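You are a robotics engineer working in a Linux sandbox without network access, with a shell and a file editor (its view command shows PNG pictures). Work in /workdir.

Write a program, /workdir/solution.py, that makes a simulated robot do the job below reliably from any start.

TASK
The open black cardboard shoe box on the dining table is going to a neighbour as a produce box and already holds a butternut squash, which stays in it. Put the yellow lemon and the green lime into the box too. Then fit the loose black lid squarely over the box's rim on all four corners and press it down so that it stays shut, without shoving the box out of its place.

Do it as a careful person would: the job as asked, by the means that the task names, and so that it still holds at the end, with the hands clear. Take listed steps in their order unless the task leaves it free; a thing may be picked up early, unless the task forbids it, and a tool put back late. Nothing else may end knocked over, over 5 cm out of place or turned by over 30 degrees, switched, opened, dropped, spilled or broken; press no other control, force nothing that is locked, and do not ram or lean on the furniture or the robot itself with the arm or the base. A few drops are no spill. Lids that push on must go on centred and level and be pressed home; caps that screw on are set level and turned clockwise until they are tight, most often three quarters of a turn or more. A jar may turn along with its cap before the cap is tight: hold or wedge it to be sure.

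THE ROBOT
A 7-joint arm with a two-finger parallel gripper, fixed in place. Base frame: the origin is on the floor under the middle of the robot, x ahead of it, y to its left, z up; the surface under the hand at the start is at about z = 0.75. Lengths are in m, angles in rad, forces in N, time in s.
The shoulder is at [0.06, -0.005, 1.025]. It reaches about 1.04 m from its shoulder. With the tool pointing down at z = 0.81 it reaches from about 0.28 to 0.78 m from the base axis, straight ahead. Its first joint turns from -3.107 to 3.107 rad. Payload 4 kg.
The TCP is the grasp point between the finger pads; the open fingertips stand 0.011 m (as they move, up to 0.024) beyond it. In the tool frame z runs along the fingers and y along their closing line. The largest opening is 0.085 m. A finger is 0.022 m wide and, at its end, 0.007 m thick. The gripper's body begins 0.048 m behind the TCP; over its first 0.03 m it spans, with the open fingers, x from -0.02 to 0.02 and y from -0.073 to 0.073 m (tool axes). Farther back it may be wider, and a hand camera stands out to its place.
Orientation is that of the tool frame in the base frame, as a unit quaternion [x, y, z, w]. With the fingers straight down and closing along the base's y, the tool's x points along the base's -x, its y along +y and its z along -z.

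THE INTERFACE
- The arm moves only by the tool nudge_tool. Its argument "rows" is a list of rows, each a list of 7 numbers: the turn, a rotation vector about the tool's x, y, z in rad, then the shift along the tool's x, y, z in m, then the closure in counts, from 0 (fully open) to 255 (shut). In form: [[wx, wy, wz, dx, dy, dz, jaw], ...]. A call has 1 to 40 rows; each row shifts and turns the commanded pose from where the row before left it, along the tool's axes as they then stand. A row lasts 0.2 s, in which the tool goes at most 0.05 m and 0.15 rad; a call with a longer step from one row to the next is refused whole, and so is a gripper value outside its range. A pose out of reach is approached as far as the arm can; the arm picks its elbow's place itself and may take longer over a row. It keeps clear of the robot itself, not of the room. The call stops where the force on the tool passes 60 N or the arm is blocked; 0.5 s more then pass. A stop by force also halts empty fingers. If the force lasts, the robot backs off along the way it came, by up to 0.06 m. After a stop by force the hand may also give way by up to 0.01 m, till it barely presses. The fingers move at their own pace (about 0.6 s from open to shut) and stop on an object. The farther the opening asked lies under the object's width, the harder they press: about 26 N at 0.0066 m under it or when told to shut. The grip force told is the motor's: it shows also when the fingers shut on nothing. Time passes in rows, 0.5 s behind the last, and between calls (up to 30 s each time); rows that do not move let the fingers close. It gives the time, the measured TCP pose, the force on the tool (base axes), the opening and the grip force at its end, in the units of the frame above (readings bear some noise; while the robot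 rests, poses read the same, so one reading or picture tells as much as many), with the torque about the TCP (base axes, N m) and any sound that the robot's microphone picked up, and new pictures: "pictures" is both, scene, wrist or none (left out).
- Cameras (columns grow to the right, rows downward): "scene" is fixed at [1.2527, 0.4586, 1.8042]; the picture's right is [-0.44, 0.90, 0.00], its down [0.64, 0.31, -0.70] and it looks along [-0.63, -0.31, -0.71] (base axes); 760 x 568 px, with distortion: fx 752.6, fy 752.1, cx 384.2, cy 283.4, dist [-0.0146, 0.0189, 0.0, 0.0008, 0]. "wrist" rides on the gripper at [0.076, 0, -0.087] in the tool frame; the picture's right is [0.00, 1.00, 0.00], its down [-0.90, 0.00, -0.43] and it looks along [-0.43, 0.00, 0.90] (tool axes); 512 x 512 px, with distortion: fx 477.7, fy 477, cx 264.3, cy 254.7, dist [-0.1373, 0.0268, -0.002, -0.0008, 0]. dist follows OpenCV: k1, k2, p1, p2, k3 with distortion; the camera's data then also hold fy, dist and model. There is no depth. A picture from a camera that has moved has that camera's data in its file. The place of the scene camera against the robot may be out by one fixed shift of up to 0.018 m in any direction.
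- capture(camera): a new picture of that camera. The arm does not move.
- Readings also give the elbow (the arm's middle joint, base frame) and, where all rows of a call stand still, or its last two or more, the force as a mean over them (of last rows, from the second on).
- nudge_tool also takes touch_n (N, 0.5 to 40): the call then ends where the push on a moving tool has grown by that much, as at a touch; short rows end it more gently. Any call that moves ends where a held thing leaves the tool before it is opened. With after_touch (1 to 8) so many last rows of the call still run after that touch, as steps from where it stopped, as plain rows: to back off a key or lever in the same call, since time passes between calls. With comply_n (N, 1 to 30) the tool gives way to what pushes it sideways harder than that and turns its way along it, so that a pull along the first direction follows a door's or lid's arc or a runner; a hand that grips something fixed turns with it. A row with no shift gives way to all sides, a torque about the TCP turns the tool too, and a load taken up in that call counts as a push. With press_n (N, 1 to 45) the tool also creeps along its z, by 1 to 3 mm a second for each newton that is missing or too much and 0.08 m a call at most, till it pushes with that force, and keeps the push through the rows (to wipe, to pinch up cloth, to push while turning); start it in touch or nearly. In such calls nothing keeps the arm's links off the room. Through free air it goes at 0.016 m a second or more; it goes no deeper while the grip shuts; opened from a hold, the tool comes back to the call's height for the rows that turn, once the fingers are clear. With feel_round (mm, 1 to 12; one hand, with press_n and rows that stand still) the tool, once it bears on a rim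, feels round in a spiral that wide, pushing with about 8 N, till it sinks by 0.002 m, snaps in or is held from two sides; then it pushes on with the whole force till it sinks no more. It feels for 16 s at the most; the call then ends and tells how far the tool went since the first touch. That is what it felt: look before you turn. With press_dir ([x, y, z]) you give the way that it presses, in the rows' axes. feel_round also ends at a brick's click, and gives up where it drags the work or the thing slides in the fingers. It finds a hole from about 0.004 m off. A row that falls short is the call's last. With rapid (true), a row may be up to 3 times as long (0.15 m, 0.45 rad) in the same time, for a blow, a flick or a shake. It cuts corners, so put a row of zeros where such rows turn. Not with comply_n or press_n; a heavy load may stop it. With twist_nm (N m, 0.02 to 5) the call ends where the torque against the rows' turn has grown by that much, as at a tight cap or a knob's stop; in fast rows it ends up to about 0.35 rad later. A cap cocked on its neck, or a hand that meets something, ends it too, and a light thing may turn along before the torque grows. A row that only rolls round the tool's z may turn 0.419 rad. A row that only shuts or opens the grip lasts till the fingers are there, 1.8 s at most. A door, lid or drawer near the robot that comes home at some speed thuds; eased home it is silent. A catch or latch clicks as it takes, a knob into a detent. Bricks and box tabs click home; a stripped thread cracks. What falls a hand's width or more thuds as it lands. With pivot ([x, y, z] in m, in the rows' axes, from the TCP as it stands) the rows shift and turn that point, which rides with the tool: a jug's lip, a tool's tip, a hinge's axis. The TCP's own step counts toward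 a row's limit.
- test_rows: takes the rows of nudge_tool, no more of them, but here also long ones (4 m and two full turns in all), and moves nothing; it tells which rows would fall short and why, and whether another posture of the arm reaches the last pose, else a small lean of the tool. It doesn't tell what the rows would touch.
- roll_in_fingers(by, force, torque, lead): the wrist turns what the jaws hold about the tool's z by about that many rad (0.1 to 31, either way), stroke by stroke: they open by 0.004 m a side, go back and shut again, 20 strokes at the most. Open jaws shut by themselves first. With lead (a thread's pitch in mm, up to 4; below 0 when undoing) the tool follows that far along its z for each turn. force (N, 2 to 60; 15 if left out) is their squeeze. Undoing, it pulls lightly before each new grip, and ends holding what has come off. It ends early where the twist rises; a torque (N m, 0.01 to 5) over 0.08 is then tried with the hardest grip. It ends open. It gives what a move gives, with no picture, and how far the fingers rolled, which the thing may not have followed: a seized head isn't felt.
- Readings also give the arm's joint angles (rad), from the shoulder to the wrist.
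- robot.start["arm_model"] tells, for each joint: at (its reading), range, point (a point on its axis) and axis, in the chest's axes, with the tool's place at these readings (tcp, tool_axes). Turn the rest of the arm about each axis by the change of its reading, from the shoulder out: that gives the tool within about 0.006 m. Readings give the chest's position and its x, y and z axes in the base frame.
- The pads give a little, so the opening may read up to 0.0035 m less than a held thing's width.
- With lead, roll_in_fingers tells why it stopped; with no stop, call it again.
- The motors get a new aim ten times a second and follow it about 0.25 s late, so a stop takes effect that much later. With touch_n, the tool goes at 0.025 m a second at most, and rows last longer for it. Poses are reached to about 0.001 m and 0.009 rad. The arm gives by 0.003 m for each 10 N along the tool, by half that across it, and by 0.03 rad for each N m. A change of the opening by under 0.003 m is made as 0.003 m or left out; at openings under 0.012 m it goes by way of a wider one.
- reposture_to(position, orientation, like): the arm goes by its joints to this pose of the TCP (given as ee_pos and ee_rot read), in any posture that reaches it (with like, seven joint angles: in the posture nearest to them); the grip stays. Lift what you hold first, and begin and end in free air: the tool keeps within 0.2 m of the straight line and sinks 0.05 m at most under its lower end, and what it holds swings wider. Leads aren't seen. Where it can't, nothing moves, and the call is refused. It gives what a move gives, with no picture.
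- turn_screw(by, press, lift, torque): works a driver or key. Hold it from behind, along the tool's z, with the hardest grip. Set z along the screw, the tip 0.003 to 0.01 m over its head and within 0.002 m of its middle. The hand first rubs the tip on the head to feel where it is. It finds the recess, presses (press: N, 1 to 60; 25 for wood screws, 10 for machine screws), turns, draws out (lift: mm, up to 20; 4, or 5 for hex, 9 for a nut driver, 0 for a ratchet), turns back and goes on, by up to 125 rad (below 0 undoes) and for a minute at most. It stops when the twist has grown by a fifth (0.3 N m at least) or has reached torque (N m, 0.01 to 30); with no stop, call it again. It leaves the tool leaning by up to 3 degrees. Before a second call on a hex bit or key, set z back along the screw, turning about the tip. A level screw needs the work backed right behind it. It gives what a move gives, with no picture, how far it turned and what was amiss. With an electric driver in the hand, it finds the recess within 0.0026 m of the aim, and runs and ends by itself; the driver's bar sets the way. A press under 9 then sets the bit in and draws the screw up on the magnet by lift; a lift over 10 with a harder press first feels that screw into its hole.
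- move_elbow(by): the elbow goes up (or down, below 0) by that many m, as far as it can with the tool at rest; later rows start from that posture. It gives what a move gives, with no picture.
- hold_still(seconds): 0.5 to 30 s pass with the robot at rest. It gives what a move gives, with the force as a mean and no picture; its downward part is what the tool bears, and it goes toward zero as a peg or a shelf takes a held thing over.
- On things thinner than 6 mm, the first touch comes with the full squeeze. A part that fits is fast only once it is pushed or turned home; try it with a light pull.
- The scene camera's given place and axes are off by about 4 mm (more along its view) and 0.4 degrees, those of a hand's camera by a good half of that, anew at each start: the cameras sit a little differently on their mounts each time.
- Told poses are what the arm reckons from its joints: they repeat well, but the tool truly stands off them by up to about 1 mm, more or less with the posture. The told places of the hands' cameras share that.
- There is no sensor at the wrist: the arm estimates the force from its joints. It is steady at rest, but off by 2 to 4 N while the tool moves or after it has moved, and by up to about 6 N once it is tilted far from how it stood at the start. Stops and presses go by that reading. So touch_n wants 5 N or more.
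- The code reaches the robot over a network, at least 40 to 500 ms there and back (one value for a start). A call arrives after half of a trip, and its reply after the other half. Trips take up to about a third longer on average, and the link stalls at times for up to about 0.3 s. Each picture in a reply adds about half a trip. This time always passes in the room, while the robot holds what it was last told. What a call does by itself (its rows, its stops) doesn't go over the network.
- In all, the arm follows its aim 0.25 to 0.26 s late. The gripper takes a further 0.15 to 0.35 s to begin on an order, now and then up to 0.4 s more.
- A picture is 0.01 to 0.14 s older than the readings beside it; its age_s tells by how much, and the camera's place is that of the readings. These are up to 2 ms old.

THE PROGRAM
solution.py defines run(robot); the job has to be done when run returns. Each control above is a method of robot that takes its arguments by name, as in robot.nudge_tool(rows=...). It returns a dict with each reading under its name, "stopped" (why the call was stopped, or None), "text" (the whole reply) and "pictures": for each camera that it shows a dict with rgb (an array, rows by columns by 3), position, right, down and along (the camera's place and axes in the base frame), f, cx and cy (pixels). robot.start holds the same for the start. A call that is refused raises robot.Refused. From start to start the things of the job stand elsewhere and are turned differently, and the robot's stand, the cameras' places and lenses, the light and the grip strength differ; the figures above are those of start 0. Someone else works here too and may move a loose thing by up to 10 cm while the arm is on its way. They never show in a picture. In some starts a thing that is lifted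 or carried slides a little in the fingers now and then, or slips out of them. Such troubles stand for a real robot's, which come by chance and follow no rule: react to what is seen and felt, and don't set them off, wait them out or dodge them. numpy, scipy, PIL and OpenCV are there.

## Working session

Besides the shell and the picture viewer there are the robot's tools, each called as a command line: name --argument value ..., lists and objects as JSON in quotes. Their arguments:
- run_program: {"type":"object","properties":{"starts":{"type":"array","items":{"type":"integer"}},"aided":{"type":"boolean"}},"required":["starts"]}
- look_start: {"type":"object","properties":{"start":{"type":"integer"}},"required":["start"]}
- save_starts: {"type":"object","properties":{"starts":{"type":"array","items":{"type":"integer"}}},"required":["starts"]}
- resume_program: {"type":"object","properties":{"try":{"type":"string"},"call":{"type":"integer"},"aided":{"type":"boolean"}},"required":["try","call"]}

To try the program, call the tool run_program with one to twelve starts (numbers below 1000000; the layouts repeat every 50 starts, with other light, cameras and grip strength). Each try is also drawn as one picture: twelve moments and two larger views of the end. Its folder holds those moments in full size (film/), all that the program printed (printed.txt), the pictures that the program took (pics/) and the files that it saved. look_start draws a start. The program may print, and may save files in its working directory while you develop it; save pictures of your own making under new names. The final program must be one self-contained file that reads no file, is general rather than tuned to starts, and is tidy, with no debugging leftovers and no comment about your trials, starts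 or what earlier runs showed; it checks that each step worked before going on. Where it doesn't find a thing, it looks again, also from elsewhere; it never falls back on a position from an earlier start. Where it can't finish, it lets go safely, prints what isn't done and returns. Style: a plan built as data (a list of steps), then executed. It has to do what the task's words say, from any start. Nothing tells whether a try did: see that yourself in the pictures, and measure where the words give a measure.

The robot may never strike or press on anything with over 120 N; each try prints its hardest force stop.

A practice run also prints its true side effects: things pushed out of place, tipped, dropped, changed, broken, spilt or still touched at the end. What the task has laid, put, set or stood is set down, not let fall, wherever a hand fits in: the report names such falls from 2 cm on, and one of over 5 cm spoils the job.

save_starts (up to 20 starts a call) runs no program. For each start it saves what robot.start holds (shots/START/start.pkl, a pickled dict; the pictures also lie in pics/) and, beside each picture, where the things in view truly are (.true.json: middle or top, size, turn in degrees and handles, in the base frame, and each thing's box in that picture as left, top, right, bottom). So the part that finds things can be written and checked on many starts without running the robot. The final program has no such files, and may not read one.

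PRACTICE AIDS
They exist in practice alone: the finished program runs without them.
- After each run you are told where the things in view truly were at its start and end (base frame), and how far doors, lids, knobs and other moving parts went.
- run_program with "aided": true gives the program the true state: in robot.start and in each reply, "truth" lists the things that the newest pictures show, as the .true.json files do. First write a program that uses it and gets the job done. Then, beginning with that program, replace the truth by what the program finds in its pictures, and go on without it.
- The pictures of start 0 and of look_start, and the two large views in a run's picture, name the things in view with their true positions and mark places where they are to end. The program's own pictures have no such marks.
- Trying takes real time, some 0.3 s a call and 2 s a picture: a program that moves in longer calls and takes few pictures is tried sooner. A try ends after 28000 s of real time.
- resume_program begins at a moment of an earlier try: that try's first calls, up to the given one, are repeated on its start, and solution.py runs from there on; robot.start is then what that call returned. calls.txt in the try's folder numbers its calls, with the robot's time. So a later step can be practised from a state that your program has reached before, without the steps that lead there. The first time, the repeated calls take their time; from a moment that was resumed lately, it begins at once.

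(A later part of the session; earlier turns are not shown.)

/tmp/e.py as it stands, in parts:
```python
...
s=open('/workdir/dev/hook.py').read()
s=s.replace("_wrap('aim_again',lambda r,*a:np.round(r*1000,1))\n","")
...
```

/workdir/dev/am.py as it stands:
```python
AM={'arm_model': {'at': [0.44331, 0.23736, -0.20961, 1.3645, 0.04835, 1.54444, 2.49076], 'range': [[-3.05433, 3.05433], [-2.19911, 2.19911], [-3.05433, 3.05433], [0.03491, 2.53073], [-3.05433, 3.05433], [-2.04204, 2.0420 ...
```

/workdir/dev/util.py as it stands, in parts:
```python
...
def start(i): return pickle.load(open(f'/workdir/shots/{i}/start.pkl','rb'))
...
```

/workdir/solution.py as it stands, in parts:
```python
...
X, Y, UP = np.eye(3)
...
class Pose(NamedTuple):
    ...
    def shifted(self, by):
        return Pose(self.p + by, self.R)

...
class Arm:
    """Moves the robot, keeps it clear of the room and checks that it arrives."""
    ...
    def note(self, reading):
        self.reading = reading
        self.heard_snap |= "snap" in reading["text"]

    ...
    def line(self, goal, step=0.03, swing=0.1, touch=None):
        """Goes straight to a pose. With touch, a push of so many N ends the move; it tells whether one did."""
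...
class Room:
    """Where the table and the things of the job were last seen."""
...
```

```bash
cd /workdir; cat src/40_room.py src/50_fruit.py src/60_lid.py
```

```text
# ---------------------------------------------------------------------------------------------
# The room as it has been seen, and the looking itself
# ---------------------------------------------------------------------------------------------

def ball_points(count):
    """Points spread evenly over the unit sphere."""
    z = 1 - (2 * np.arange(count) + 1) / count
    angle = np.arange(count) * np.pi * (3 - np.sqrt(5))
    return np.column_stack([np.sqrt(1 - z * z) * np.cos(angle), np.sqrt(1 - z * z) * np.sin(angle), z])


def block_points(size, open_top):
    """Points on the sides, and the top if it has one, of a block whose frame is in the middle of its top."""
    x, y = (np.linspace(-s / 2, s / 2, int(s / 0.006)) for s in size[:2])
    z = np.arange(0, -size[2], -0.015)
    faces = [lattice(x, y[[0, -1]], z), lattice(x[[0, -1]], y, z)] + [lattice(x[::2], y[::2], [0.0])] * (not open_top)
    return np.vstack([face.reshape(-1, 3) for face in faces])


def over_block(points, pose, size, margin):
    return block_gap(pose.local(points)[..., :2], 0, size[:2] / 2) < margin


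class Room:
    """Where the table and the things of the job were last seen."""

    def __init__(self):
        self.edge = level_pose(0.18, 0.0, TABLE_Z, 0.0)
        self.box = self.lid = self.squash = None
        self.fruit = {}

    def blocks(self):
        return [(pose, size) for pose, size in ((self.box, BOX), (self.lid, LID)) if pose is not None]

    def table_gap(self, points, height=0.0):
        return block_gap(self.edge.local(points), [1.0, 0.0, height - 1.0], [1.0, 2.0, 1.0])

    def headroom(self, points):
        return self.table_gap(points, TALLEST)

    def gap(self, points):
        gaps = [block_gap(pose.local(points), -size[2] / 2 * UP, size / 2) for pose, size in self.blocks()]
        return np.min(gaps + [self.table_gap(points, FLAT)], 0)

    def surfaces(self, without):
        """Points on the box, the lid, the squash and the other fruit."""
        parts = [pose.place(block_points(size - [CARD, CARD, 0], size is BOX)) for pose, size in self.blocks()]
        parts += [pose.place(ball_points(200) * fruit.radii) for fruit, pose in self.fruit.items() if fruit != without]
        if self.squash is not None:
            skin = np.vstack([x * X + r * ball_points(500) for x, r in SQUASH_BALLS])
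            parts.append(self.squash.place(skin[(depth_in_squash(skin) < 0.001) & (skin[:, 2] > -0.02)]))
        return np.vstack(parts)

    def clutter(self, views):
        """Points that fill whatever else stands on the table."""
        points = find_clutter(views)
        other = self.edge.local(points)[:, 0] > 0
        for pose, size in self.blocks():
            other &= ~over_block(points, pose, size, 0.015)
        for fruit, pose in self.fruit.items():
            other &= np.linalg.norm(pose.local(points)[:, :2] / (fruit.radii[:2] + 0.014), axis=1) > 1
        return points[other]

    def in_box(self, fruit):
        place = self.fruit[fruit].p
        return over_block(place, self.box, BOX, -0.01) and place[2] + fruit.width / 2 < RIM_Z


class Eyes:
    """Takes pictures with the wrist camera."""

    # Where the camera is and what it looks at, to see the table within reach, and then farther round.
    SWEEP = [((0.38, 0.36, 1.33), (0.42, 0.38)), ((0.42, -0.05, 1.33), (0.50, -0.03)),
             ((0.70, -0.25, 1.25), (0.78, -0.08)), ((0.70, 0.30, 1.25), (0.78, 0.12))]
    WIDER_SWEEP = [((0.62, 0.05, 1.40), (0.80, 0.05)), ((0.55, 0.48, 1.35), (0.68, 0.48)),
                   ((0.30, 0.15, 1.40), (0.38, 0.15)), ((0.35, -0.35, 1.38), (0.42, -0.35)),
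                   ((0.62, -0.32, 1.33), (0.78, -0.35))]

    def __init__(self, robot, arm):
        self.robot, self.arm = robot, arm
        self.camera, self.views = Camera(), []
        picture = robot.start["pictures"]["wrist"]
        self.mount = arm.pose.inverse() @ camera_pose(picture)
        self.keep(picture)

    def keep(self, picture):
        self.views.append(View(picture, self.camera, (self.arm.pose, self.arm.opening)))
        return self.views[-1]

    def snap(self):
        return self.keep(self.robot.capture(camera="wrist")["pictures"]["wrist"])

    def look(self, eye, at, rolls=np.radians(np.arange(0, 360, 45))):
        """A view of a point from this place, or from the nearest one in reach; rolls are the picture's ways down."""
        eye = np.array(eye, float)
        for _ in range(8):
            poses = [Pose(eye, frame(at - eye, heading(roll))) @ self.mount.inverse() for roll in rolls]
            ways = [(self.arm.chain([pose]), pose) for pose in poses if pose.p[2] > CLEAR_Z - 0.02]
            ways = [(way, pose) for way, pose in ways if way]
            if ways:
                (_, postures), pose = min(ways, key=lambda option: option[0][0])
                self.arm.travel(postures[0], pose)
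                return self.snap()
            eye += 0.04 * unit([0.42, 0.0, 1.25] - eye)
        raise Trouble("the camera cannot get there")

    def look_down(self, at, height, **more):
        return self.look(at + height * UP, at, **more)

    def sweep(self, stations):
        return [self.look(eye, np.array([*at, TABLE_Z])) for eye, at in stations]


# ---------------------------------------------------------------------------------------------
# Choosing how to take a fruit and where to set it down
# ---------------------------------------------------------------------------------------------

RELEASE = 0.012


class HandField:
    """The distance from the space that the hand, and a fruit in it, sweep on their way in along the tool's z."""

    STEP = 0.0025
    LOW, HIGH = np.array([-0.09, -0.11, -0.22]), np.array([0.13, 0.11, 0.08])

    def __init__(self, opening, fruit=None, in_hand=None):
        grid = lattice(*(np.arange(a, b, self.STEP, dtype=np.float32) for a, b in zip(self.LOW, self.HIGH)))
        gaps = [block_gap(grid, middle, half) for middle, half in zip(*hand_blocks(opening))]
        if fruit:
            local = in_hand.local(grid)
            gaps.append(np.linalg.norm(local, axis=-1) * (1 - 1 / np.linalg.norm(local / fruit.radii + 1e-9, axis=-1)))
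        self.gaps = np.minimum.accumulate(np.min(gaps, 0)[..., ::-1], axis=2)[..., ::-1].astype(np.float32)

    def __call__(self, tcps, tools, points):
        """The distances of the points, for each of a batch of poses."""
        local = (points[None] - tcps[:, None]).astype(np.float32) @ tools.astype(np.float32)
        cells = np.clip((local - self.LOW) / self.STEP + 0.5, 0, np.array(self.gaps.shape) - 1).astype(np.int32)
        return self.gaps[cells[..., 0], cells[..., 1], cells[..., 2]]


def search(cost, low, high, random):
    """Distinct parameter sets between the bounds and their costs, the cheapest first."""
    low, high = np.array(low), np.array(high)
    samples = random.uniform(low, high, (3000, len(low)))
    costs = np.concatenate([cost(part) for part in np.split(samples, 6)])

    def leaders(count):
        order = np.argsort(costs)
        cells = np.round(5 * (samples[order] - low) / (high - low))
        return order[np.sort(np.unique(cells, axis=0, return_index=True)[1])[:count]]

    for spread, count in ((0.1, 100), (0.07, 60), (0.05, 40), (0.03, 25), (0.02, 20), (0.01, 20)):
        fresh = np.resize(samples[leaders(count)], (600, len(low)))
        fresh = np.clip(fresh + spread * (high - low) * random.normal(size=fresh.shape), low, high)
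        samples, costs = np.vstack([samples, fresh]), np.concatenate([costs, cost(fresh)])
    best = leaders(40)
    return samples[best], costs[best]


def leaning(lean_x, lean_y, yaw):
    """Batches of tool axes that point down, turned by yaw and then leaned."""
    return turn(np.column_stack([lean_x, lean_y, 0 * yaw])) @ turn(np.outer(yaw, UP)) @ TOOL_DOWN


def hover(pose):
    """The pose drawn back along the tool's z into free air."""
    return pose.backed((CLEAR_Z - pose.p[2]) / -pose.R[2, 2])


def reach_cost(tcps, tools):
    above = tcps + tools[..., 2] * (CLEAR_Z - tcps[:, 2:]) / tools[:, 2:, 2]
    return (np.maximum(np.maximum(stretch(tcps, tools), stretch(above, tools)) - REACH + 0.025, 0) / 0.01) ** 2


def tightness(gaps, scale):
    """A cost that rises steeply as a gap closes, and on in a straight line beyond."""
    return np.where(gaps > 0, np.exp(-np.abs(gaps) / scale), 1 - gaps / scale)


def lowest_fingertip(tcps, tools, opening):
    corners = lattice([-0.011, 0.011], [-opening / 2 - 0.008, opening / 2 + 0.008], [fingertip(opening)])
    return tcps[:, 2] + (tools[:, 2] @ corners.reshape(-1, 3).T).min(1)


def nearby(points, place, most, random):
    points = points[np.linalg.norm((points - place)[:, :2], axis=1) < 0.19]
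    return np.vstack([random.permutation(points)[:most], place + UP])


def first_in_reach(arm, poses, costs, limit):
    """Of the cheapest few poses that the arm can go in to, the easiest: the pose, and the posture above it."""
    options = []
    for pose, cost in zip(poses, costs):
        if cost > limit or len(options) >= 4:
            break
        way = arm.chain([hover(pose), pose.backed(0.1), pose])
        if way:
            options.append((cost + 0.5 * way[0], pose, way[1][0]))
    if not options:
        raise Trouble("the hand finds no room within reach")
    return min(options, key=lambda option: option[0])[1:]


def plan_grasp(arm, fruit, clutter):
    """A grip across the fruit that keeps the hand off everything else."""
    lying = arm.room.fruit[fruit]
    field = HandField(fruit.opening)
    solid = nearby(arm.room.surfaces(fruit), lying.p, 1500, arm.random)
    clutter = nearby(clutter[::5], lying.p, 1500, arm.random)

    def poses(x):
        tools = leaning(*x.T[:3])
        return lying.p - x[:, 3:] * tools[..., 2], tools

    def cost(x):
        tcps, tools = poses(x)
        lowest = np.minimum(lowest_fingertip(tcps, tools, fruit.opening), lowest_fingertip(tcps, tools, fruit.width))
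        askew = np.abs(tools[..., 1] @ lying.R[:, 0]) * (fruit.length - fruit.width)
        crowding = np.exp(-np.maximum(field(tcps, tools, clutter), 0) / 0.004).sum(1)
        return (25 * tightness(field(tcps, tools, solid).min(1), 0.004) + 2 * np.log1p(crowding)
                + 12 * tightness(lowest - lying.p[2] + fruit.width / 2, 0.002) + reach_cost(tcps, tools)
                + (askew / 0.007) ** 2 + (tools[:, 2, 1] / 0.3) ** 2 + (np.hypot(*x.T[:2]) / 0.5) ** 2
                + (x[:, 3] / 0.008) ** 2)

    x, costs = search(cost, [-0.8, -0.8, -np.pi, 0.0], [0.8, 0.8, np.pi, 0.014], arm.random)
    return first_in_reach(arm, map(Pose, *poses(x)), costs, 30)


def plan_set_down(arm, fruit, in_hand, avoid):
    """A pose that lays the held fruit on the box's floor, with room to open the fingers."""
    box = arm.room.box
    field = HandField(arm.opening + RELEASE, fruit, in_hand)
    solid = arm.room.surfaces(fruit)
    solid = solid[over_block(solid, box, BOX, 0.005)]

    def poses(x):
        tools = leaning(*x.T[:3])
        sag = np.linalg.norm((tools @ in_hand.R)[:, 2] * fruit.radii, axis=1)
        middles = box.place(np.column_stack([x[:, 3:], CARD - BOX[2] + sag]))
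        return middles - tools @ in_hand.p, tools

    def cost(x):
        tcps, tools = poses(x)
        shunned = sum(8 * np.exp(-np.linalg.norm(tcps - place, axis=1) / 0.02) for place in avoid)
        return (20 * tightness(field(tcps, tools, solid).min(1), 0.005) + reach_cost(tcps, tools) + shunned
                + 4 * tightness(lowest_fingertip(tcps, tools, arm.opening) - TABLE_Z - CARD, 0.003)
                + (np.hypot(*x.T[:2]) / 0.3) ** 2)

    bounds = np.array([0.35, 0.35, np.pi, *(BOX[:2] - fruit.width) / 2])
    x, costs = search(cost, -bounds, bounds, arm.random)
    return first_in_reach(arm, map(Pose, *poses(x)), costs, 30)


# ---------------------------------------------------------------------------------------------
# Choosing how to take the lid and how to bring it onto the box
# ---------------------------------------------------------------------------------------------

HALF_TURN = Pose(np.zeros(3), turn(UP, np.pi))
CARRY_Z = CLEAR_Z + LID[2]
LID_BALLS = lattice([-0.125, -0.04, 0.04, 0.125], [-0.065, 0.065], [-LID[2] / 2]).reshape(-1, 3)

# The lid goes on by one far corner: that corner is hung outside the box's, drawn in, and the rest is let down.
# Each row: how far the corner is beyond the box's end, beyond its side and under its rim; the pitch; the roll.
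SEATING = [(0.009, 0.009, -0.030, 6, 6),
           (0.009, 0.009, 0.015, 6, 6),
           (0.001, -0.003, 0.015, 6, 6),
           (0.001, -0.003, 0.015, 6, 0),
           (0.000, 0.001, 0.018, 6.5, 0),
           (0.000, 0.001, 0.031, 8, 0)]


def lid_grip(side, aside, slant):
    """The tool's pose in the lid's frame, pinching its -x end from above and below with the camera to one side."""
    return Pose(np.array([-LID[0] / 2 - 0.004, side * aside, -LID[2] / 2]), frame(heading(slant), side * UP))


def seating_poses(box, low_side):
    """The poses that the lid goes through to get onto the box, with its +x end leading."""
    corner = np.array([LID[0] / 2 - CARD, low_side * (LID[1] / 2 - CARD), -LID[2]])
    poses = []
    for beyond, beside, under, pitch, roll in SEATING:
        R = turn(Y, np.radians(pitch)) @ turn(X, -low_side * np.radians(roll))
        place = np.array([BOX[0] / 2 + beyond, low_side * (BOX[1] / 2 + beside), -under])
        poses.append(box @ Pose(place - R @ corner, R))
    return poses


def swing(start, end, count=9):
    """Poses that take the wrist round in front of the shoulder from one pose to the other."""
    wrists = [pose.backed(WRIST_BACK).p - SHOULDER for pose in (start, end)]
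    polar = np.array([[np.hypot(x, y), np.arctan2(y, x), z] for x, y, z in wrists])
    spin, poses = turn_vector(end.R @ start.R.T), []
    for t in np.linspace(0, 1, count + 1)[1:]:
        radius, azimuth, z = polar[0] + t * (polar[1] - polar[0])
        radius += (0.38 - radius) * 0.7 * np.sin(np.pi * t)
        poses.append(Pose(SHOULDER + radius * heading(azimuth) + z * UP, turn(spin, t) @ start.R).backed(-WRIST_BACK))
    return poses


def carry_poses(start, box, grip, low_side):
    """The tool's way from a pose in free air with the lid, over the box, down, and away without it."""
    seats = [pose @ grip for pose in seating_poses(box, low_side)]
    away = seats[-1].backed(0.05)
    return swing(start, box.at_height(CARRY_Z) @ grip), [seats[0], seats[2], seats[-1], away, away.at_height(CLEAR_Z)]


class LidPlan(NamedTuple):
    cost: float
    lid: Pose
    box: Pose
    grip: Pose
    side: int
    posture: np.ndarray


def run_up(lid, grip):
    """The tool's way in to the lid: in free air, halfway down, before its end, and round it."""
    grasp = lid @ grip
    before = grasp.backed(0.04)
    return [before.at_height(CARRY_Z - LID[2] / 2), before.at_height(RIM_Z), before, grasp]


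def overhang(room, lid, grip):
    """How far the lower finger stays from the table's edge."""
    return -room.edge.local((lid @ grip).place([[x, 0, 0.024] for x in (-0.011, 0.011)]))[:, 0].max()


def plan_lid(arm):
    """The easiest way to pinch an end of the lid that overhangs the table and carry it onto the box."""
    room, plans = arm.room, []
    ends = product([room.box, room.box @ HALF_TURN], [room.lid, room.lid @ HALF_TURN])
    for slant, (box, lid), side in product(np.radians([0, -10, -20, 10, -30, 20, -40]), list(ends), (1, -1)):
        grip = lid_grip(side, 0.04, slant)
        if overhang(room, lid, grip) < 0.008 or len(plans) >= 4:
            continue
        way_in = run_up(lid, grip)
        lifted = way_in[-1].at_height(way_in[0].p[2])
        way = arm.chain(way_in + [way_in[-1].at_height(RIM_Z), lifted] + sum(carry_poses(lifted, box, grip, side), []))
        if way:
            plans.append(LidPlan(way[0] + 8 * abs(slant), lid, box, grip, side, way[1][0]))
    if not plans:
        raise Trouble("no end of the lid can be taken and carried to the box")
    return min(plans, key=lambda plan: plan.cost)
```

```bash
cd /workdir; cat src/70_steps.py; cat dev/hook.py dev/load.py dev/show.py dev/ed.py build.sh nt.sh
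```

```text
# ---------------------------------------------------------------------------------------------
# The steps
# ---------------------------------------------------------------------------------------------

class Job:
    """The robot's parts, and what it has to undo if a step breaks off."""

    def __init__(self, robot):
        self.room = Room()
        self.arm = Arm(robot, self.room)
        self.eyes = Eyes(robot, self.arm)
        self.way_out = []
        self.put_back = None

    def back_out(self):
        while self.way_out:
            self.arm.line(self.way_out.pop(0))
        self.arm.rise()

    def let_go(self):
        """Returns what is still held to where it was taken from, and brings the open hand into free air."""
        put_back, self.put_back = self.put_back, None
        if put_back and self.arm.squeeze():
            put_back()
        self.arm.load = NO_LOAD
        self.back_out()
        self.arm.set_opening(MAX_OPENING)


def survey(job):
    """Finds the table's edge, the box, the squash and the lid, and calibrates the camera on them."""
    room, eyes = job.room, job.eyes
    for stations in (Eyes.SWEEP, Eyes.WIDER_SWEEP):
        eyes.sweep(stations)
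        eyes.camera.balance(eyes.views)
        edge = find_table_edge(eyes.views)
        box = find_rectangle(eyes.views, [view.cardboard() for view in eyes.views], BOX, RIM_Z)
        lid = find_rectangle(eyes.views, [view.black() for view in eyes.views], LID, TABLE_Z + LID[2])
        if edge and box and lid:
            break
    else:
        raise Trouble("the table's edge, the box or the lid is not to be seen")
    eyes.look_down(lid.p, 0.40)
    above = [eyes.look_down(box.p, 0.38, rolls=box.yaw + side + np.array([0, -0.3, 0.3]))
             for side in (np.pi / 2, -np.pi / 2)]
    (box, lid), shares = fit_blocks(eyes.views, [(BOX, True, box, LEVEL), (LID, False, lid, LEVEL)], calibrate=True)
    if shares.min() < 0.45:
        raise Trouble("the outlines of the box and the lid do not fit")
    room.edge, room.box, room.lid = edge, box, lid
    room.squash = find_squash(above[0], box) or find_squash(above[1], box)


def surveyed(job):
    return job.room.squash is not None


def look_closely(job, fruit, rough, from_all_sides):
    """The pose of the fruit that lies about there, from a view from above and views from the sides, or None."""
    radial = unit((rough - SHOULDER) * [1, 1, 0])
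    sides = [0.24 * Y - 0.04 * X, -0.24 * Y - 0.04 * X, -0.2 * radial]
    if over_block(rough, job.room.box, BOX, 0):
        sides = [side * 0.1 * job.room.box.R[:, 0] for side in (1, -1, 0.4)]
    sightings = []
    for i, offset in enumerate([-0.02 * radial] + sides):
        view = job.eyes.look(rough + offset + 0.35 * UP, rough)
        seen = [s for s in sight_fruit(view, fruit) if s.misses(rough) < (0.04 if sightings else 0.16)]
        if seen:
            sightings.append(min(seen, key=lambda s: s.misses(rough)))
            rough = sightings[0].at_height(rough[2]) if len(sightings) == 1 else triangulate(sightings)[0]
        elif i == 1 and not sightings:
            return None
        if len(sightings) >= 2 and (i >= 2 or not from_all_sides):
            place, miss = triangulate(sightings)
            if miss > 0.008:
                return None
            top = min(sightings, key=lambda s: s.ray[2])
            z = TABLE_Z + fruit.width / 2
            z = z if place[2] < z + 0.012 else place[2]
            return level_pose(*top.at_height(z), np.arctan2(top.long_axis[1], top.long_axis[0]))
    return None


def locate(job, fruit, from_all_sides=True):
    """Finds a fruit: where it was last, where earlier pictures show it, or else by sweeping the table again."""
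    room, eyes = job.room, job.eyes
    tried, seen_up_to = [], 0
    for stations in ([], Eyes.SWEEP[::-1], Eyes.WIDER_SWEEP):
        eyes.sweep(stations)
        views, seen_up_to = eyes.views[seen_up_to:][-8:], len(eyes.views)
        places = [s.at_height(TABLE_Z + fruit.width / 2) for view in views[::-1] for s in sight_fruit(view, fruit)]
        if fruit in room.fruit:
            places.insert(0, room.fruit.pop(fruit).p)
        for rough in places:
            if all(np.linalg.norm(rough - place) > 0.05 for place in tried):
                tried.append(rough)
                pose = look_closely(job, fruit, rough, from_all_sides)
                if pose:
                    room.fruit[fruit] = pose
                    return
        tried = []
    raise Trouble(f"the {fruit.name} is not to be seen")


def check_unmoved(job, fruit):
    """Makes sure, from where the hand is, that the fruit still lies where it was measured."""
    view = job.eyes.snap()
    body = job.room.fruit[fruit].place(0.75 * fruit.radii * ball_points(300))
    sight_lines = body + np.linspace(0.1, 1, 40)[:, None, None] * (view.pose.p - body)
    pixels = view.project(body)[None]
    in_sight = (job.room.gap(sight_lines).min(0) > 0.002) & (view.read(view.clear, pixels)[0] > 0.9)
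    if in_sight.sum() > 40 and view.read(fruit_mask(view, fruit), pixels)[0, in_sight].mean() < 0.85:
        raise Trouble(f"the {fruit.name} is no longer where it was")


def pick(job, fruit):
    """Takes a fruit and lifts it into free air; gives its pose in the hand."""
    arm, room = job.arm, job.room
    grasp, posture = plan_grasp(arm, fruit, room.clutter(job.eyes.views))
    above = hover(grasp)
    arm.travel(posture, above)
    arm.set_opening(fruit.opening)
    check_unmoved(job, fruit)
    job.way_out = [above]
    arm.line(grasp.backed(0.06))
    check_unmoved(job, fruit)
    if arm.line(grasp, step=0.005, touch=TOUCH_N) and np.linalg.norm(arm.pose.p - grasp.p) > 0.008:
        raise Trouble(f"the hand met something on its way to the {fruit.name}")
    arm.set_opening(2 * np.linalg.norm(grasp.R[:, 1] @ room.fruit[fruit].R * fruit.radii) + 0.008)
    if not arm.squeeze():
        arm.set_opening(fruit.opening)
        raise Trouble(f"the fingers missed the {fruit.name}")

    def put_back():
        job.back_out()
        arm.travel(posture, above)
        job.way_out = [above]
        lower_and_release(job, grasp)

    job.put_back = put_back
    in_hand = arm.aim.inverse() @ room.fruit[fruit]
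    in_hand = Pose(in_hand.p * [1, 0, 1], in_hand.R)
    arm.load = np.array([[*in_hand.p, fruit.length / 2]])
    arm.line(grasp.backed(0.015), step=0.005)
    if not arm.squeeze():
        raise Trouble(f"the {fruit.name} did not come up with the fingers")
    job.back_out()
    return in_hand


def lower_and_release(job, goal, at_most=np.inf):
    """Lowers a held fruit till it bears and opens the fingers, unless it bears more than so far above the goal."""
    arm = job.arm
    arm.line(goal.backed(0.09), step=0.025)
    arm.line(goal.backed(-0.004), step=0.005, touch=TOUCH_N)
    if not arm.holding:
        raise Trouble("the fruit has slipped out")
    if arm.pose.p[2] - goal.p[2] > at_most:
        return False
    arm.set_opening(min(arm.opening + RELEASE, MAX_OPENING))
    job.put_back, arm.load = None, NO_LOAD
    arm.line(arm.aim.backed(0.05), step=0.012)
    return True


def put_in_box(job, fruit):
    arm, room = job.arm, job.room
    locate(job, fruit)
    if room.in_box(fruit):
        return
    in_hand, blocked = pick(job, fruit), []
    for at_most in (0.016, 0.016, 0.03):
        goal, posture = plan_set_down(arm, fruit, in_hand, blocked)
        arm.travel(posture, hover(goal))
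        job.way_out = [hover(goal)]
        room.fruit[fruit] = goal @ in_hand
        released = lower_and_release(job, goal, at_most)
        job.back_out()
        if released:
            arm.set_opening(MAX_OPENING)
            return
        blocked.append(goal.p)
    raise Trouble(f"the {fruit.name} does not get down to the box's floor")


def lies_in_box(job, fruit):
    locate(job, fruit, from_all_sides=False)
    return job.room.in_box(fruit)


def measure_lid(job):
    """Finds the lid on the table afresh."""
    room, eyes = job.room, job.eyes
    views = []
    for stations in ([], Eyes.SWEEP, Eyes.WIDER_SWEEP):
        views += eyes.sweep(stations) or [eyes.look_down(room.lid.p, 0.50)]
        lid = find_rectangle(views, [view.black() for view in views], LID, TABLE_Z + LID[2])
        if lid:
            (lid,), share = fit_blocks([eyes.look_down(lid.p, 0.40), views[0]], [(LID, False, lid, LEVEL)])
            if share[0] > 0.45:
                room.lid = lid
                return
    raise Trouble("the lid is not to be seen on the table")


def measure_box(job):
    """Checks the open box's place from above."""
    room = job.room
    (box,), share = fit_blocks([job.eyes.look_down(room.box.p, 0.38)], [(BOX, True, room.box, LEVEL)],
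                               widths=(30, 14, 8, 4, 3))
    if share[0] < 0.45:
        raise Trouble("the box's rim is not where it was")
    room.box = box


def lay_lid(job):
    """Pinches the lid by its overhanging end, carries it to the box and hangs it over the rim."""
    arm, room, eyes = job.arm, job.room, job.eyes
    measure_box(job)
    measure_lid(job)
    plan = plan_lid(arm)
    above, _, before, grasp = run_up(plan.lid, plan.grip)
    arm.travel(plan.posture, above)
    job.way_out = [above]
    arm.line(before)
    eyes.snap()
    job.way_out = [before, above]
    arm.line(grasp, step=0.01)
    eyes.snap()
    arm.shut()
    if abs(arm.opening - LID[2]) > 0.005:
        arm.set_opening(MAX_OPENING)
        raise Trouble("the fingers missed the lid")
    eyes.snap()
    grip = plan.grip
    arm.load = np.column_stack([grip.local(LID_BALLS), np.full(len(LID_BALLS), 0.03)])
    room.lid, job.way_out = None, []
    arm.line(grasp.at_height(grasp.p[2] + 0.02), step=0.005)
    arm.line(grasp.at_height(above.p[2]), step=0.02)
    eyes.snap()
    carry, landing = carry_poses(arm.aim, plan.box, grip, plan.side)
    way = arm.chain(carry + landing, from_here=True)
    if not way:
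        raise Trouble("the arm finds no way to the box with the lid")
    for pose, posture in zip(carry, way[1]):
        arm.reposture(posture, pose)
    seats = seating_poses(plan.box, plan.side)
    arm.line(seats[0] @ grip, step=0.015, swing=0.03)
    eyes.snap()
    for seat in seats[1:]:
        arm.line(seat @ grip, step=0.004, swing=0.02)
    arm.set_opening(arm.opening + 0.004)
    arm.load, room.lid = NO_LOAD, seats[-1]
    arm.line(arm.aim.backed(0.03), step=0.002)
    arm.line(arm.aim.backed(0.02))
    arm.rise()
    arm.set_opening(MAX_OPENING)


def see_lid_on_box(job):
    """The lid's pose on the box, however it is tilted, or None."""
    room = job.room
    views = [job.eyes.look_down(room.box.p, 0.44)]
    fits = []
    for pitch, roll in ((0, 0), (6, 0), (-6, 0), (0, 9), (0, -9)):
        tilt = np.radians([roll, pitch, 0])
        guess = room.box @ Pose((SHUT_Z - RIM_Z + 0.016 * bool(pitch or roll)) * UP, turn(tilt))
        (lid,), share = fit_blocks(views, [(LID, False, guess, FREE)], widths=(30, 14, 8, 4, 3))
        fits.append((share[0], lid))
    share, lid = max(fits, key=lambda fit: fit[0])
    if share < 0.45:
        return None
    room.lid = lid
    return lid


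def lid_is_on_box(job):
    return see_lid_on_box(job) is not None


def corner_heights(lid):
    """How far the lid's four corners are above where they are when it is shut."""
    return lid.place(lattice([-0.5, 0.5], [-0.5, 0.5], [0.0]).reshape(-1, 3) * LID)[:, 2] - SHUT_Z


def sits_square(lid):
    heights = corner_heights(lid)
    return heights.max() < 0.012 and np.ptp(heights) < 0.010


def point_down(job, poses_for, yaw):
    """Shuts the fingers and brings them, pointing down or nearly, above the first of the poses for the best axes."""
    arm = job.arm
    for lean in (0.0, 0.2, 0.4):
        options = []
        for quarter in range(4):
            axes = turn(UP, yaw + quarter * np.pi / 2) @ TOOL_DOWN
            outwards = unit((poses_for(axes)[0].p - SHOULDER) * [1, 1, 0])
            poses = poses_for(turn(np.cross(outwards, UP), lean) @ axes)
            way = arm.chain([poses[0].at_height(CLEAR_Z)] + poses)
            if way:
                options.append((way[0], way[1][0], poses))
        if options:
            _, posture, poses = min(options, key=lambda option: option[0])
            arm.travel(posture, poses[0].at_height(CLEAR_Z))
            arm.shut()
            return poses
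    raise Trouble("the place is out of reach")


def square_lid(job):
    """Nudges the side of the lid that sticks out, so that the opposite skirt drops over the rim."""
    arm, room = job.arm, job.room
    lid = room.lid
    if sits_square(lid):
        return
    off = room.box.inverse() @ lid
    outs = [side * np.eye(3)[axis] for axis in (0, 1) for side in (1, -1)]
    out = max(outs, key=lambda out: (off.p - (off.R @ out)[2] * out * LID * 0.2) @ out)
    edge = lid.place(out * LID / 2)
    outwards = unit(lid.R @ out * [1, 1, 0])
    stroke = np.clip(off.p @ out + 0.002, 0.006, 0.03)

    def poses_for(axes):
        touching = edge + np.abs(outwards @ axes[:, :2]) @ [0.011, 0.008] * outwards + 0.004 * UP
        return [Pose(touching + by * outwards, axes) for by in (0.014, -stroke)]

    beside, pushed = point_down(job, poses_for, lid.yaw)
    job.way_out = [beside, beside.at_height(CLEAR_Z)]
    arm.line(beside.shifted(0.04 * UP))
    if arm.line(beside, step=0.005, touch=TOUCH_N):
        raise Trouble("the fingers landed on something beside the lid")
    arm.line(pushed, step=0.002)
    job.back_out()
    arm.set_opening(MAX_OPENING)


def lid_is_square(job):
    lid = see_lid_on_box(job)
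    return lid is not None and sits_square(lid)


def press_lid(job):
    """Presses the middle of the lid till it snaps home."""
    arm, lid = job.arm, job.room.lid
    on_top, = point_down(job, lambda axes: [Pose(lid.p, axes).backed(fingertip(0))], lid.yaw)
    job.way_out = [on_top.at_height(CLEAR_Z)]
    arm.line(on_top.shifted(0.015 * UP))
    if not arm.line(on_top.shifted(-0.012 * UP), step=0.003, touch=TOUCH_N):
        raise Trouble("the fingers did not meet the lid")
    for force in (35, 45):
        arm.nudge([[0, 0, 0, 0, 0, 0, arm.jaw]] * 15, press_n=force)
        if arm.heard_snap:
            break
    job.back_out()
    arm.set_opening(MAX_OPENING)


def lid_is_shut(job):
    return lid_is_square(job) and job.arm.heard_snap


# ---------------------------------------------------------------------------------------------
# The plan
# ---------------------------------------------------------------------------------------------

class Step(NamedTuple):
    goal: str
    action: Callable
    check: Callable
    things: tuple = ()
    tries: int = 4


PLAN = [
    Step("find the box, the squash and the lid", survey, surveyed, tries=3),
    Step("put the lemon into the box", put_in_box, lies_in_box, (LEMON,), tries=6),
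    Step("put the lime into the box", put_in_box, lies_in_box, (LIME,), tries=6),
    Step("lay the lid on the box", lay_lid, lid_is_on_box),
    Step("fit the lid over all four corners", square_lid, lid_is_square, tries=6),
    Step("press the lid shut", press_lid, lid_is_shut, tries=3),
]


def carry_out(job, step):
    """Does a step till its check passes; tells whether it did."""
    for _ in range(step.tries):
        try:
            step.action(job, *step.things)
            if step.check(job, *step.things):
                return True
        except (Trouble, job.arm.robot.Refused) as trouble:
            print(f"{step.goal}: {trouble}")
            job.let_go()
    return False


def run(robot):
    job = Job(robot)
    for i, step in enumerate(PLAN):
        if not carry_out(job, step):
            print("Not done:", "; ".join(left.goal for left in PLAN[i:]))
            return
    print("The lemon and the lime are in the box, and its lid is shut.")


# ---- dev hook
import pickle, time, traceback
_LOG=[]; _run=run; _carry=carry_out; _last={}
def _note(*a):
    with open('notes.txt','a') as f: print(*a,file=f)
class _Spy:
    def __init__(s,r): s._r=r; s.start=r.start; s.Refused=r.Refused; s.n=0
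    def __getattr__(s,n):
        def f(**k):
            s.n+=1
            try: r=getattr(s._r,n)(**k)
            except s.Refused as e: _note(s.n,n,'REFUSED',str(e)[:200],np.round(s.last['joint angles'],2),np.round(k.get('like',0),2),np.round(s.last['ee_pos'],2),np.round(k.get('position',0),2)); raise
            if n=='test_rows':
                if 'every row is in reach' not in r['text']: _last['tr']=1; _note(s.n,'test',r['text'][:300].replace('\n',' | '),list(r))
                return r
            if n=='capture':
                _LOG.append({'n':s.n,'pictures':r['pictures'],'truth':r.get('truth'),**{x:s.last[x] for x in ('ee_pos','ee_rot','gripper_width')}})
                t=r.get('truth') or []; t=t['things'] if isinstance(t,dict) else t
                for x in t:
                    if x['name'] not in ('lemon','lime','shoe box','box lid','butternut squash'): continue
                    v=np.array([*x['centre'],x['yaw']/1000,x.get('tilt',0)/1000])
                    if x['name'] not in _last or np.abs(v-_last[x['name']]).max()>0.0015: _note(s.n,'   T',x['name'],x['centre'],x['yaw'],x.get('tilt')); _last[x['name']]=v
                return r
            s.last=r
            heard=[l for l in r['text'].split('\n') if 'heard' in l]
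            if r['stopped'] or heard or 'press_n' in k: _note(s.n,n,round(r['time_s']),np.round(r['ee_pos'],3),'w',r['gripper_width'],'F',r['contact_force'],r['stopped'],heard)
            return r
        return f
def _wrap(name,show):
    f=globals()[name]
    def g(*a,**k):
        r=f(*a,**k); _note(_SPY.n,name,show(r,*a)); return r
    globals()[name]=g
_P=lambda p:None if p is None else f'{np.round(p.p,4)} yaw {np.degrees(p.yaw):.1f} up {np.round(np.degrees(p.R[:2,2]),1)}'
_wrap('look_closely',lambda r,*a:(a[1].name,_P(r)))
_wrap('plan_grasp',lambda r,*a:(np.round(r[0].p,3),np.round(r[0].R[:,2],2),np.round(r[0].R[:,1],2)))
_wrap('plan_set_down',lambda r,*a:(np.round(r[0].p,3),np.round(r[0].R[:,2],2),'w',a[0].opening,a[0].reading['grip_force']))
_wrap('plan_lid',lambda r,*a:(round(r.cost,1),r.side,np.round(r.grip.R[:,2],2),_P(r.lid),_P(r.box)))
_wrap('see_lid_on_box',lambda r,*a:(_P(r),None if r is None else np.round(corner_heights(r)*1000)))
_wrap('survey',lambda r,j:(_P(j.room.box),_P(j.room.lid),_P(j.room.squash),np.round(j.eyes.camera.error*1000,1)))
def carry_out(job,step):
    global _JOB; _JOB=job
    r=_carry(job,step); _note(_SPY.n,'==',step.goal,r,round(job.arm.reading['time_s'])); return r
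def run(robot):
    global _SPY; _SPY=_Spy(robot); _SPY.last=robot.start
    try: _run(_SPY)
    except Exception: print(traceback.format_exc()[-900:])
    finally: pickle.dump({'start':robot.start,'log':_LOG,'gains':_JOB.eyes.camera.gains,'error':_JOB.eyes.camera.error},open('log.pkl','wb'))
import sys,time; sys.path.insert(0,'/workdir/dev'); sys.path.insert(0,'/workdir')
from util import start,truth,pickle
from mont import mont
import glob
for f in sorted(glob.glob('/workdir/src/*.py')): exec(compile(open(f).read(),f,'exec'))
def views_of(L,cam=None):
    cam=cam or Camera()
    V=[View(r['pictures']['wrist'],cam,(Pose(np.array(r['ee_pos']),Rotation.from_quat(r['ee_rot']).as_matrix()),r['gripper_width'])) for r in L]
    cam.balance(V[:5]); [v.develop() for v in V]
    return V
SS=(2,7,10,14,19,23,24,34,41,42,49)
np.set_printoptions(suppress=True,linewidth=200)
def run_log(name):
    d=pickle.load(open(glob.glob(f'/workdir/runs/{name}*/log.pkl')[0],'rb')); cam=Camera(); cam.gains=d['gains']; cam.error=d['error']; out=[]
    for r in d['log']:
        tool=Pose(np.array(r['ee_pos']),Rotation.from_quat(r['ee_rot']).as_matrix())
        for k,p in r['pictures'].items():
            v=View(p,cam,(tool,r['gripper_width'])) if k=='wrist' else View(p,Camera()); v.n=r['n']; v.tool=tool; v.kind=k; t=r['truth'] or []; v.truth={x['name']:x for x in (t['things'] if isinstance(t,dict) else t)}; out.append(v)
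    return out
bgr=lambda v:np.ascontiguousarray((v.raw*255).astype(np.uint8)[...,::-1])
exec(open('dev/load.py').read())
V=run_log(sys.argv[1]); a,b=int(sys.argv[2]),int(sys.argv[3]); V=[v for v in V if a<=v.n<=b]
mont([bgr(v) for v in V],'v/a.png',min(len(V),int(sys.argv[4]) if len(sys.argv)>4 else 4),float(sys.argv[5]) if len(sys.argv)>5 else 0.7,[v.n for v in V])
def sub(f,a,b,n=1):
    import glob
    f=glob.glob(f'/workdir/src/{f}*')[0]; s=open(f).read(); assert s.count(a)>=1,(f,a); assert n==0 or s.count(a)==n,(s.count(a),a); open(f,'w').write(s.replace(a,b))
def rep(f,start,end,new):
    import glob
    f=glob.glob(f'/workdir/src/{f}*')[0]; s=open(f).read(); i=s.index(start); j=s.index(end,i+1) if end else len(s); open(f,'w').write(s[:i]+new+s[j:])
#!/bin/sh
cd /workdir; if [ "$1" = final ]; then cat src/*.py > solution.py; else cat src/*.py dev/hook.py > solution.py; fi; python -c "import solution" && wc -l solution.py
#!/bin/sh
sed -e 's/stopped in row [0-9]*: the force on the tool changed.*got/TOUCH/; s/; the commanded pose is now the measured one//; s/array(//g; s/ up \[0. 0.\]//g; s/np.float64//g' /workdir/runs/$1/notes.txt | grep -v 'test every' | cut -c1-${2:-170}
```

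View /workdir/start0/pics/000_scene.png

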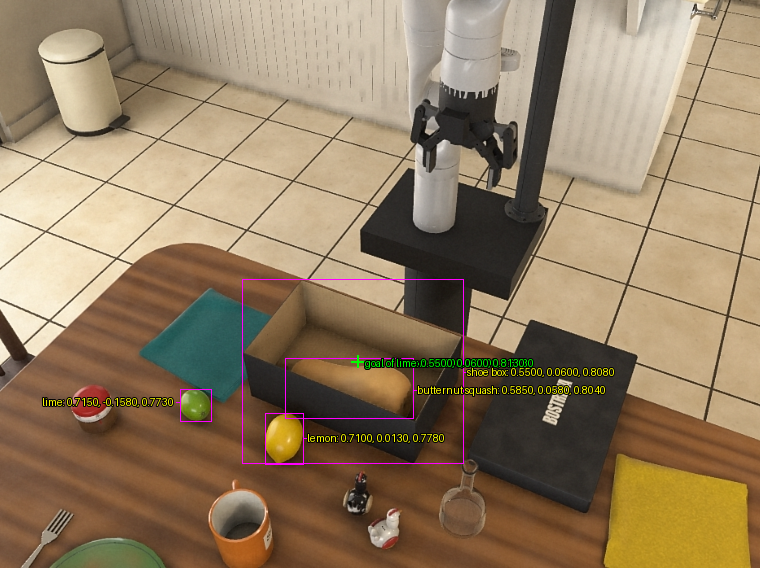

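```bash
cd /workdir; ls runs | tail -30; ./nt.sh 019_start7 | tail -30; ./nt.sh 019_start10 | tail -40
```

```text
009_start15
010_start34
011_start10
011_start14
011_start19
011_start2
011_start23
011_start24
011_start41
011_start42
011_start49
011_start7
012_start15
013_start15
014_start15
015_start15
016_start10
016_start2
016_start23
016_start24
016_start34
016_start41
017_start23
018_start15
019_start10
019_start19
019_start24
019_start37
019_start49
019_start7
2    T lemon [0.829, -0.093, 0.778] -85.0 0
2    T shoe box [0.5, 0.16, 0.808] -90.0 0
2    T lime [0.821, 0.291, 0.773] -108.0 0
9    T butternut squash [0.535, 0.158, 0.804] -90.0 0
11    T box lid [0.4, 0.49, 0.768] 180.0 0
18 == find the box, the squash and the lid True 36
26 look_closely ('lemon', '[ 0.8281 -0.0972  0.7785] yaw 91.1')
26 plan_grasp ([ 0.827, -0.097,  0.784]), [ 0.23, -0.  , -0.97]), [ 0.97, -0.  ,  0.23]))
39 nudge_tool 74 [ 0.827 -0.097  0.784] w 0.0568 F [0.7, 0.0, 0.9] stopped in row 5: the held thing left the tool []
44 plan_set_down ([0.453, 0.084, 0.787]), [-0.09, -0.16, -0.98]), 'w', 0.0551, 10.0)
50 nudge_tool 93 [0.454 0.085 0.79 ] w 0.0544 F [0.2, -1.1, -1.4] TOUCH []
58    T lemon [0.45, 0.082, 0.783] 24.0 27
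60 look_closely ('lemon', '[0.4556 0.0845 0.7785] yaw -143.6')
60 == put the lemon into the box True 109
77 look_closely ('lime', '[0.8196 0.2894 0.7735] yaw -110.6')
77 plan_grasp ([0.817, 0.289, 0.781]), [ 0.33,  0.09, -0.94]), [ 0.29, -0.96,  0.01]))
95 plan_set_down ([0.445, 0.187, 0.784]), [-0.02, -0.  , -1.  ]), 'w', 0.0507, 12.2)
103 nudge_tool 184 [0.445 0.188 0.786] w 0.0507 F [1.0, -0.7, -0.9] TOUCH []
111    T lime [0.447, 0.186, 0.777] 66.0 0
114 look_closely ('lime', '[0.4468 0.1864 0.7735] yaw -113.7')
114 == put the lime into the box True 200
121 plan_lid ((16.9), 1, [1., 0., 0.]), '[0.3983 0.4907 0.786 ] yaw -0.0', '[0.4984 0.1596 0.866 ] yaw 90.0')
137 nudge_tool 237 [0.236 0.53  0.981] w 0.0105 F [3.9, -1.1, 1.4] stopped in row 11: the held thing left the tool []
139 reposture_to REFUSED it found no way there; nothing moved [ 1.78  1.05 -0.07  1.48 -1.73 -1.76  2.16] [ 1.78  0.46  0.44  1.52 -2.2  -1.55  2.06] [0.24 0.53 0.98] [0.
141 reposture_to 244 [0.413 0.207 1.266] w 0.0853 F [0.9, -1.2, 0.0] None ['heard: thud']
143    T lime [0.432, 0.201, 0.778] 58.0 52
143    T box lid [0.646, 0.194, 0.872] 9.0 145
105 == put the lime into the box True 186
111 plan_lid ((17.6), 1, [1., 0., 0.]), '[0.4013 0.4398 0.786 ] yaw -0.0', '[0.5014 0.1085 0.866 ] yaw 90.0')
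130    T box lid [0.401, 0.44, 0.988] -180.0 4
142    T box lid [0.491, 0.116, 0.927] -90.0 12
169    T lemon [0.462, 0.058, 0.782] -178.0 25
169    T shoe box [0.501, 0.102, 0.808] -89.0 0
169    T lime [0.444, 0.154, 0.777] -176.0 0
169    T box lid [0.488, 0.107, 0.882] -88.0 12
169    T butternut squash [0.536, 0.102, 0.804] -89.0 0
169 see_lid_on_box ('[0.4893 0.1066 0.9016] yaw 90.9 up [-7.4  3.4]', [54., 29., 34.,  9.]))
169 == lay the lid on the box True 283
186    T lemon [0.477, 0.059, 0.782] -177.0 25
186    T shoe box [0.514, 0.103, 0.808] -88.0 0
186    T lime [0.457, 0.154, 0.777] -176.0 0
186    T box lid [0.51, 0.107, 0.883] -88.0 11
186    T butternut squash [0.55, 0.103, 0.804] -88.0 0
186 see_lid_on_box ('[0.5085 0.1084 0.9008] yaw 91.6 up [-9.4  5.8]', [64., 32., 30., -2.]))
201    T lemon [0.477, 0.056, 0.782] -177.0 25
201    T shoe box [0.514, 0.101, 0.808] -88.0 0
201    T lime [0.456, 0.152, 0.777] -175.0 0
201    T box lid [0.509, 0.104, 0.883] -89.0 11
201    T butternut squash [0.55, 0.101, 0.804] -88.0 0
201 see_lid_on_box ('[0.5073 0.1046 0.9006] yaw 91.4 up [-9.4  5.8]', [64., 32., 30., -2.]))
216    T lemon [0.477, 0.053, 0.782] -176.0 25
216    T shoe box [0.514, 0.098, 0.808] -88.0 0
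216    T lime [0.456, 0.148, 0.777] -175.0 0
216    T box lid [0.509, 0.1, 0.883] -88.0 11
216    T butternut squash [0.549, 0.098, 0.804] -88.0 0
216 see_lid_on_box ('[0.5072 0.1016 0.9006] yaw 91.7 up [-9.3  5.7]', [63., 32., 29., -2.]))
231    T lemon [0.48, 0.053, 0.782] -176.0 25
231    T shoe box [0.518, 0.098, 0.808] -88.0 0
231    T lime [0.46, 0.149, 0.777] -175.0 0
231    T box lid [0.514, 0.102, 0.883] -88.0 11
231    T butternut squash [0.553, 0.099, 0.804] -87.0 0
231 see_lid_on_box ('[0.5123 0.1028 0.9008] yaw 92.2 up [-9.4  5.6]', [64., 32., 30., -2.]))
246    T box lid [0.497, 0.108, 0.881] -91.0 12
246 see_lid_on_box ('[0.5013 0.1106 0.9133] yaw 89.8 up [-6.8 10.6]', [85., 61., 25.,  2.]))
261    T box lid [0.502, 0.1, 0.882] -89.0 12
261 see_lid_on_box ('[0.5024 0.0996 0.9077] yaw 90.8 up [-9.7  6.5]', [73., 40., 36.,  2.]))
261 == fit the lid over all four corners False 408
```

```bash
cd /workdir; head -c 1500 dev/am.py; ls dev; sed -n 125,142p runs/019_start7/calls.txt | cut -c1-200; cat dev/t5.py
```

```text
AM={'arm_model': {'at': [0.44331, 0.23736, -0.20961, 1.3645, 0.04835, 1.54444, 2.49076], 'range': [[-3.05433, 3.05433], [-2.19911, 2.19911], [-3.05433, 3.05433], [0.03491, 2.53073], [-3.05433, 3.05433], [-2.04204, 2.04204], [-3.05433, 3.05433]], 'point': [[0.06, 0.0, -0.1284], [0.0623, -0.0049, 0.0], [0.1097, 0.0106, 0.2045], [0.1506, 0.0369, 0.4093], [0.3128, 0.1678, 0.4042], [0.3971, 0.2319, 0.4014], [0.397, 0.2322, 0.2339]], 'axis': [[0.0, 0.0, 1.0], [-0.429, 0.9033, 0.0], [-0.2124, -0.1009, -0.972], [-0.6023, 0.7968, 0.0489], [-0.7967, -0.6038, 0.0261], [-0.604, 0.797, 0.0007], [0.0001, -0.0008, 1.0]], 'slides': [False, False, False, False, False, False, False], 'tcp': [0.3969, 0.2323, 0.0919], 'tool_axes': [[-1.0, 0.0023, 0.0001], [0.0023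, 1.0, 0.0008], [-0.0001, 0.0008, -1.0]]}, 'chest position': [-0.0, 0.0, 1.0248], 'chest axes': [[1.0, -0.0004, 0.0], [0.0004, 1.0, 0.0], [0.0, 0.0, 1.0]]}
am.py
base0.py
collect.py
ed.py
fake.py
hook.py
kin0.py
load.py
plan0.py
show.py
t1.py
t2.py
t3.py
t4.py
t5.py
t6.py
util.py
125 225.2 s reposture_to
126 225.3 s test_rows
127 227.6 s nudge_tool
128 227.8 s capture
129 228.0 s test_rows
130 229.4 s nudge_tool
131 229.6 s capture
132 232.1 s nudge_tool
133 232.3 s capture
134 232.5 s test_rows
135 234.1 s nudge_tool
136 234.4 s test_rows
137 236.9 s nudge_tool
138 239.6 s nudge_tool
139 242.3 s reposture_to
140 244.4 s reposture_to
141 246.7 s reposture_to
142 246.8 s capture
exec(open('dev/t4.py').read().split("def cyl")[0])
def one(s):
    arm,room,B=setup(s); out=[]; lid=room.lid; t0=time.time()
    for side in (1,-1):
        o=[]
        for slant in (-40,-30,-20,-10,0,10,20):
            grip=lid_grip(side,0.04,np.radians(slant)); assert grip.R[1,0]*side>0
            g=lid@grip; pre=g.backed(0.05); up=lid.at_height(CARRY_Z)@grip
            a,b=carry_poses(up,room.box,grip,side)
            w=arm.chain([pre.at_height(up.p[2]),pre.at_height(.88),pre,g,g.at_height(.88),up]+a+b)
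            o.append('%4.1f'%w[0] if w else '   -')
        out.append(' '.join(o))
    return f'{s:2d} {B[0]:.2f} {B[1]:5.2f} '+' | '.join(out)+' %.0fs'%(time.time()-t0)
if __name__=='__main__':
    from multiprocessing import Pool
    d={}
    for s in range(50): d.setdefault(tuple(truth(s)['shoe box']['centre'][:2]),s)
    for o in Pool(2).imap(one,[d[k] for k in sorted(d)]): print(o,flush=True)
```

```bash
cd /workdir; cat > dev/exphead.py <<'E'

class _R:
    def __init__(s,r):
        s._r=r; s.Refused=r.Refused; s.start={**AM,**r.start}; s.start.update(AM)
        if 'wrist' not in s.start.get('pictures',{}): s.start['pictures']=r.capture(camera='wrist')['pictures']
    def __getattr__(s,n): return getattr(s._r,n)
np.set_printoptions(suppress=True,precision=4,linewidth=200)
def show(arm,tag=''):
    r=arm.reading; print(tag,round(r['time_s'],1),np.round(r['ee_pos'],4),'w',r['gripper_width'],'g',r['grip_force'],'F',r['contact_force'],'T',r['torque'],r['stopped'],[l for l in r['text'].split('\n') if 'heard' in l] or '')
def tr(robot,names=('box lid',),cam='wrist'):
    t=robot.capture(camera=cam).get('truth') or []; t=t['things'] if isinstance(t,dict) else t
    t={x['name']:x for x in t}
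    print('   T',[(n,t[n]['centre'],t[n]['yaw'],t[n].get('tilt')) for n in names if n in t]); return t
E
cat > exp.sh <<'E'
#!/bin/sh
cd /workdir; cat src/*.py dev/am.py dev/exphead.py $1 > solution.py; python -c "import solution"
E
chmod +x exp.sh
cat > /tmp/e1.py <<'E'
def run(robot):
    robot=_R(robot); arm=Arm(robot,Room()); arm.jaw=255; arm.note(robot.hold_still(seconds=1)); show(arm)
    g=arm.pose
    arm.line(g.shifted(.02*UP),step=.005); show(arm); tr(robot)
    for i in range(3):
        arm.note(robot.hold_still(seconds=3)); show(arm); tr(robot)
    for z in (.05,.08,.11,.14,.17,.2,.23):
        try: arm.line(g.shifted(z*UP),step=.02)
        except Trouble as e: print(e); show(arm); tr(robot); return
        show(arm); tr(robot)
E
./exp.sh /tmp/e1.py
```

```text
(no output)
```

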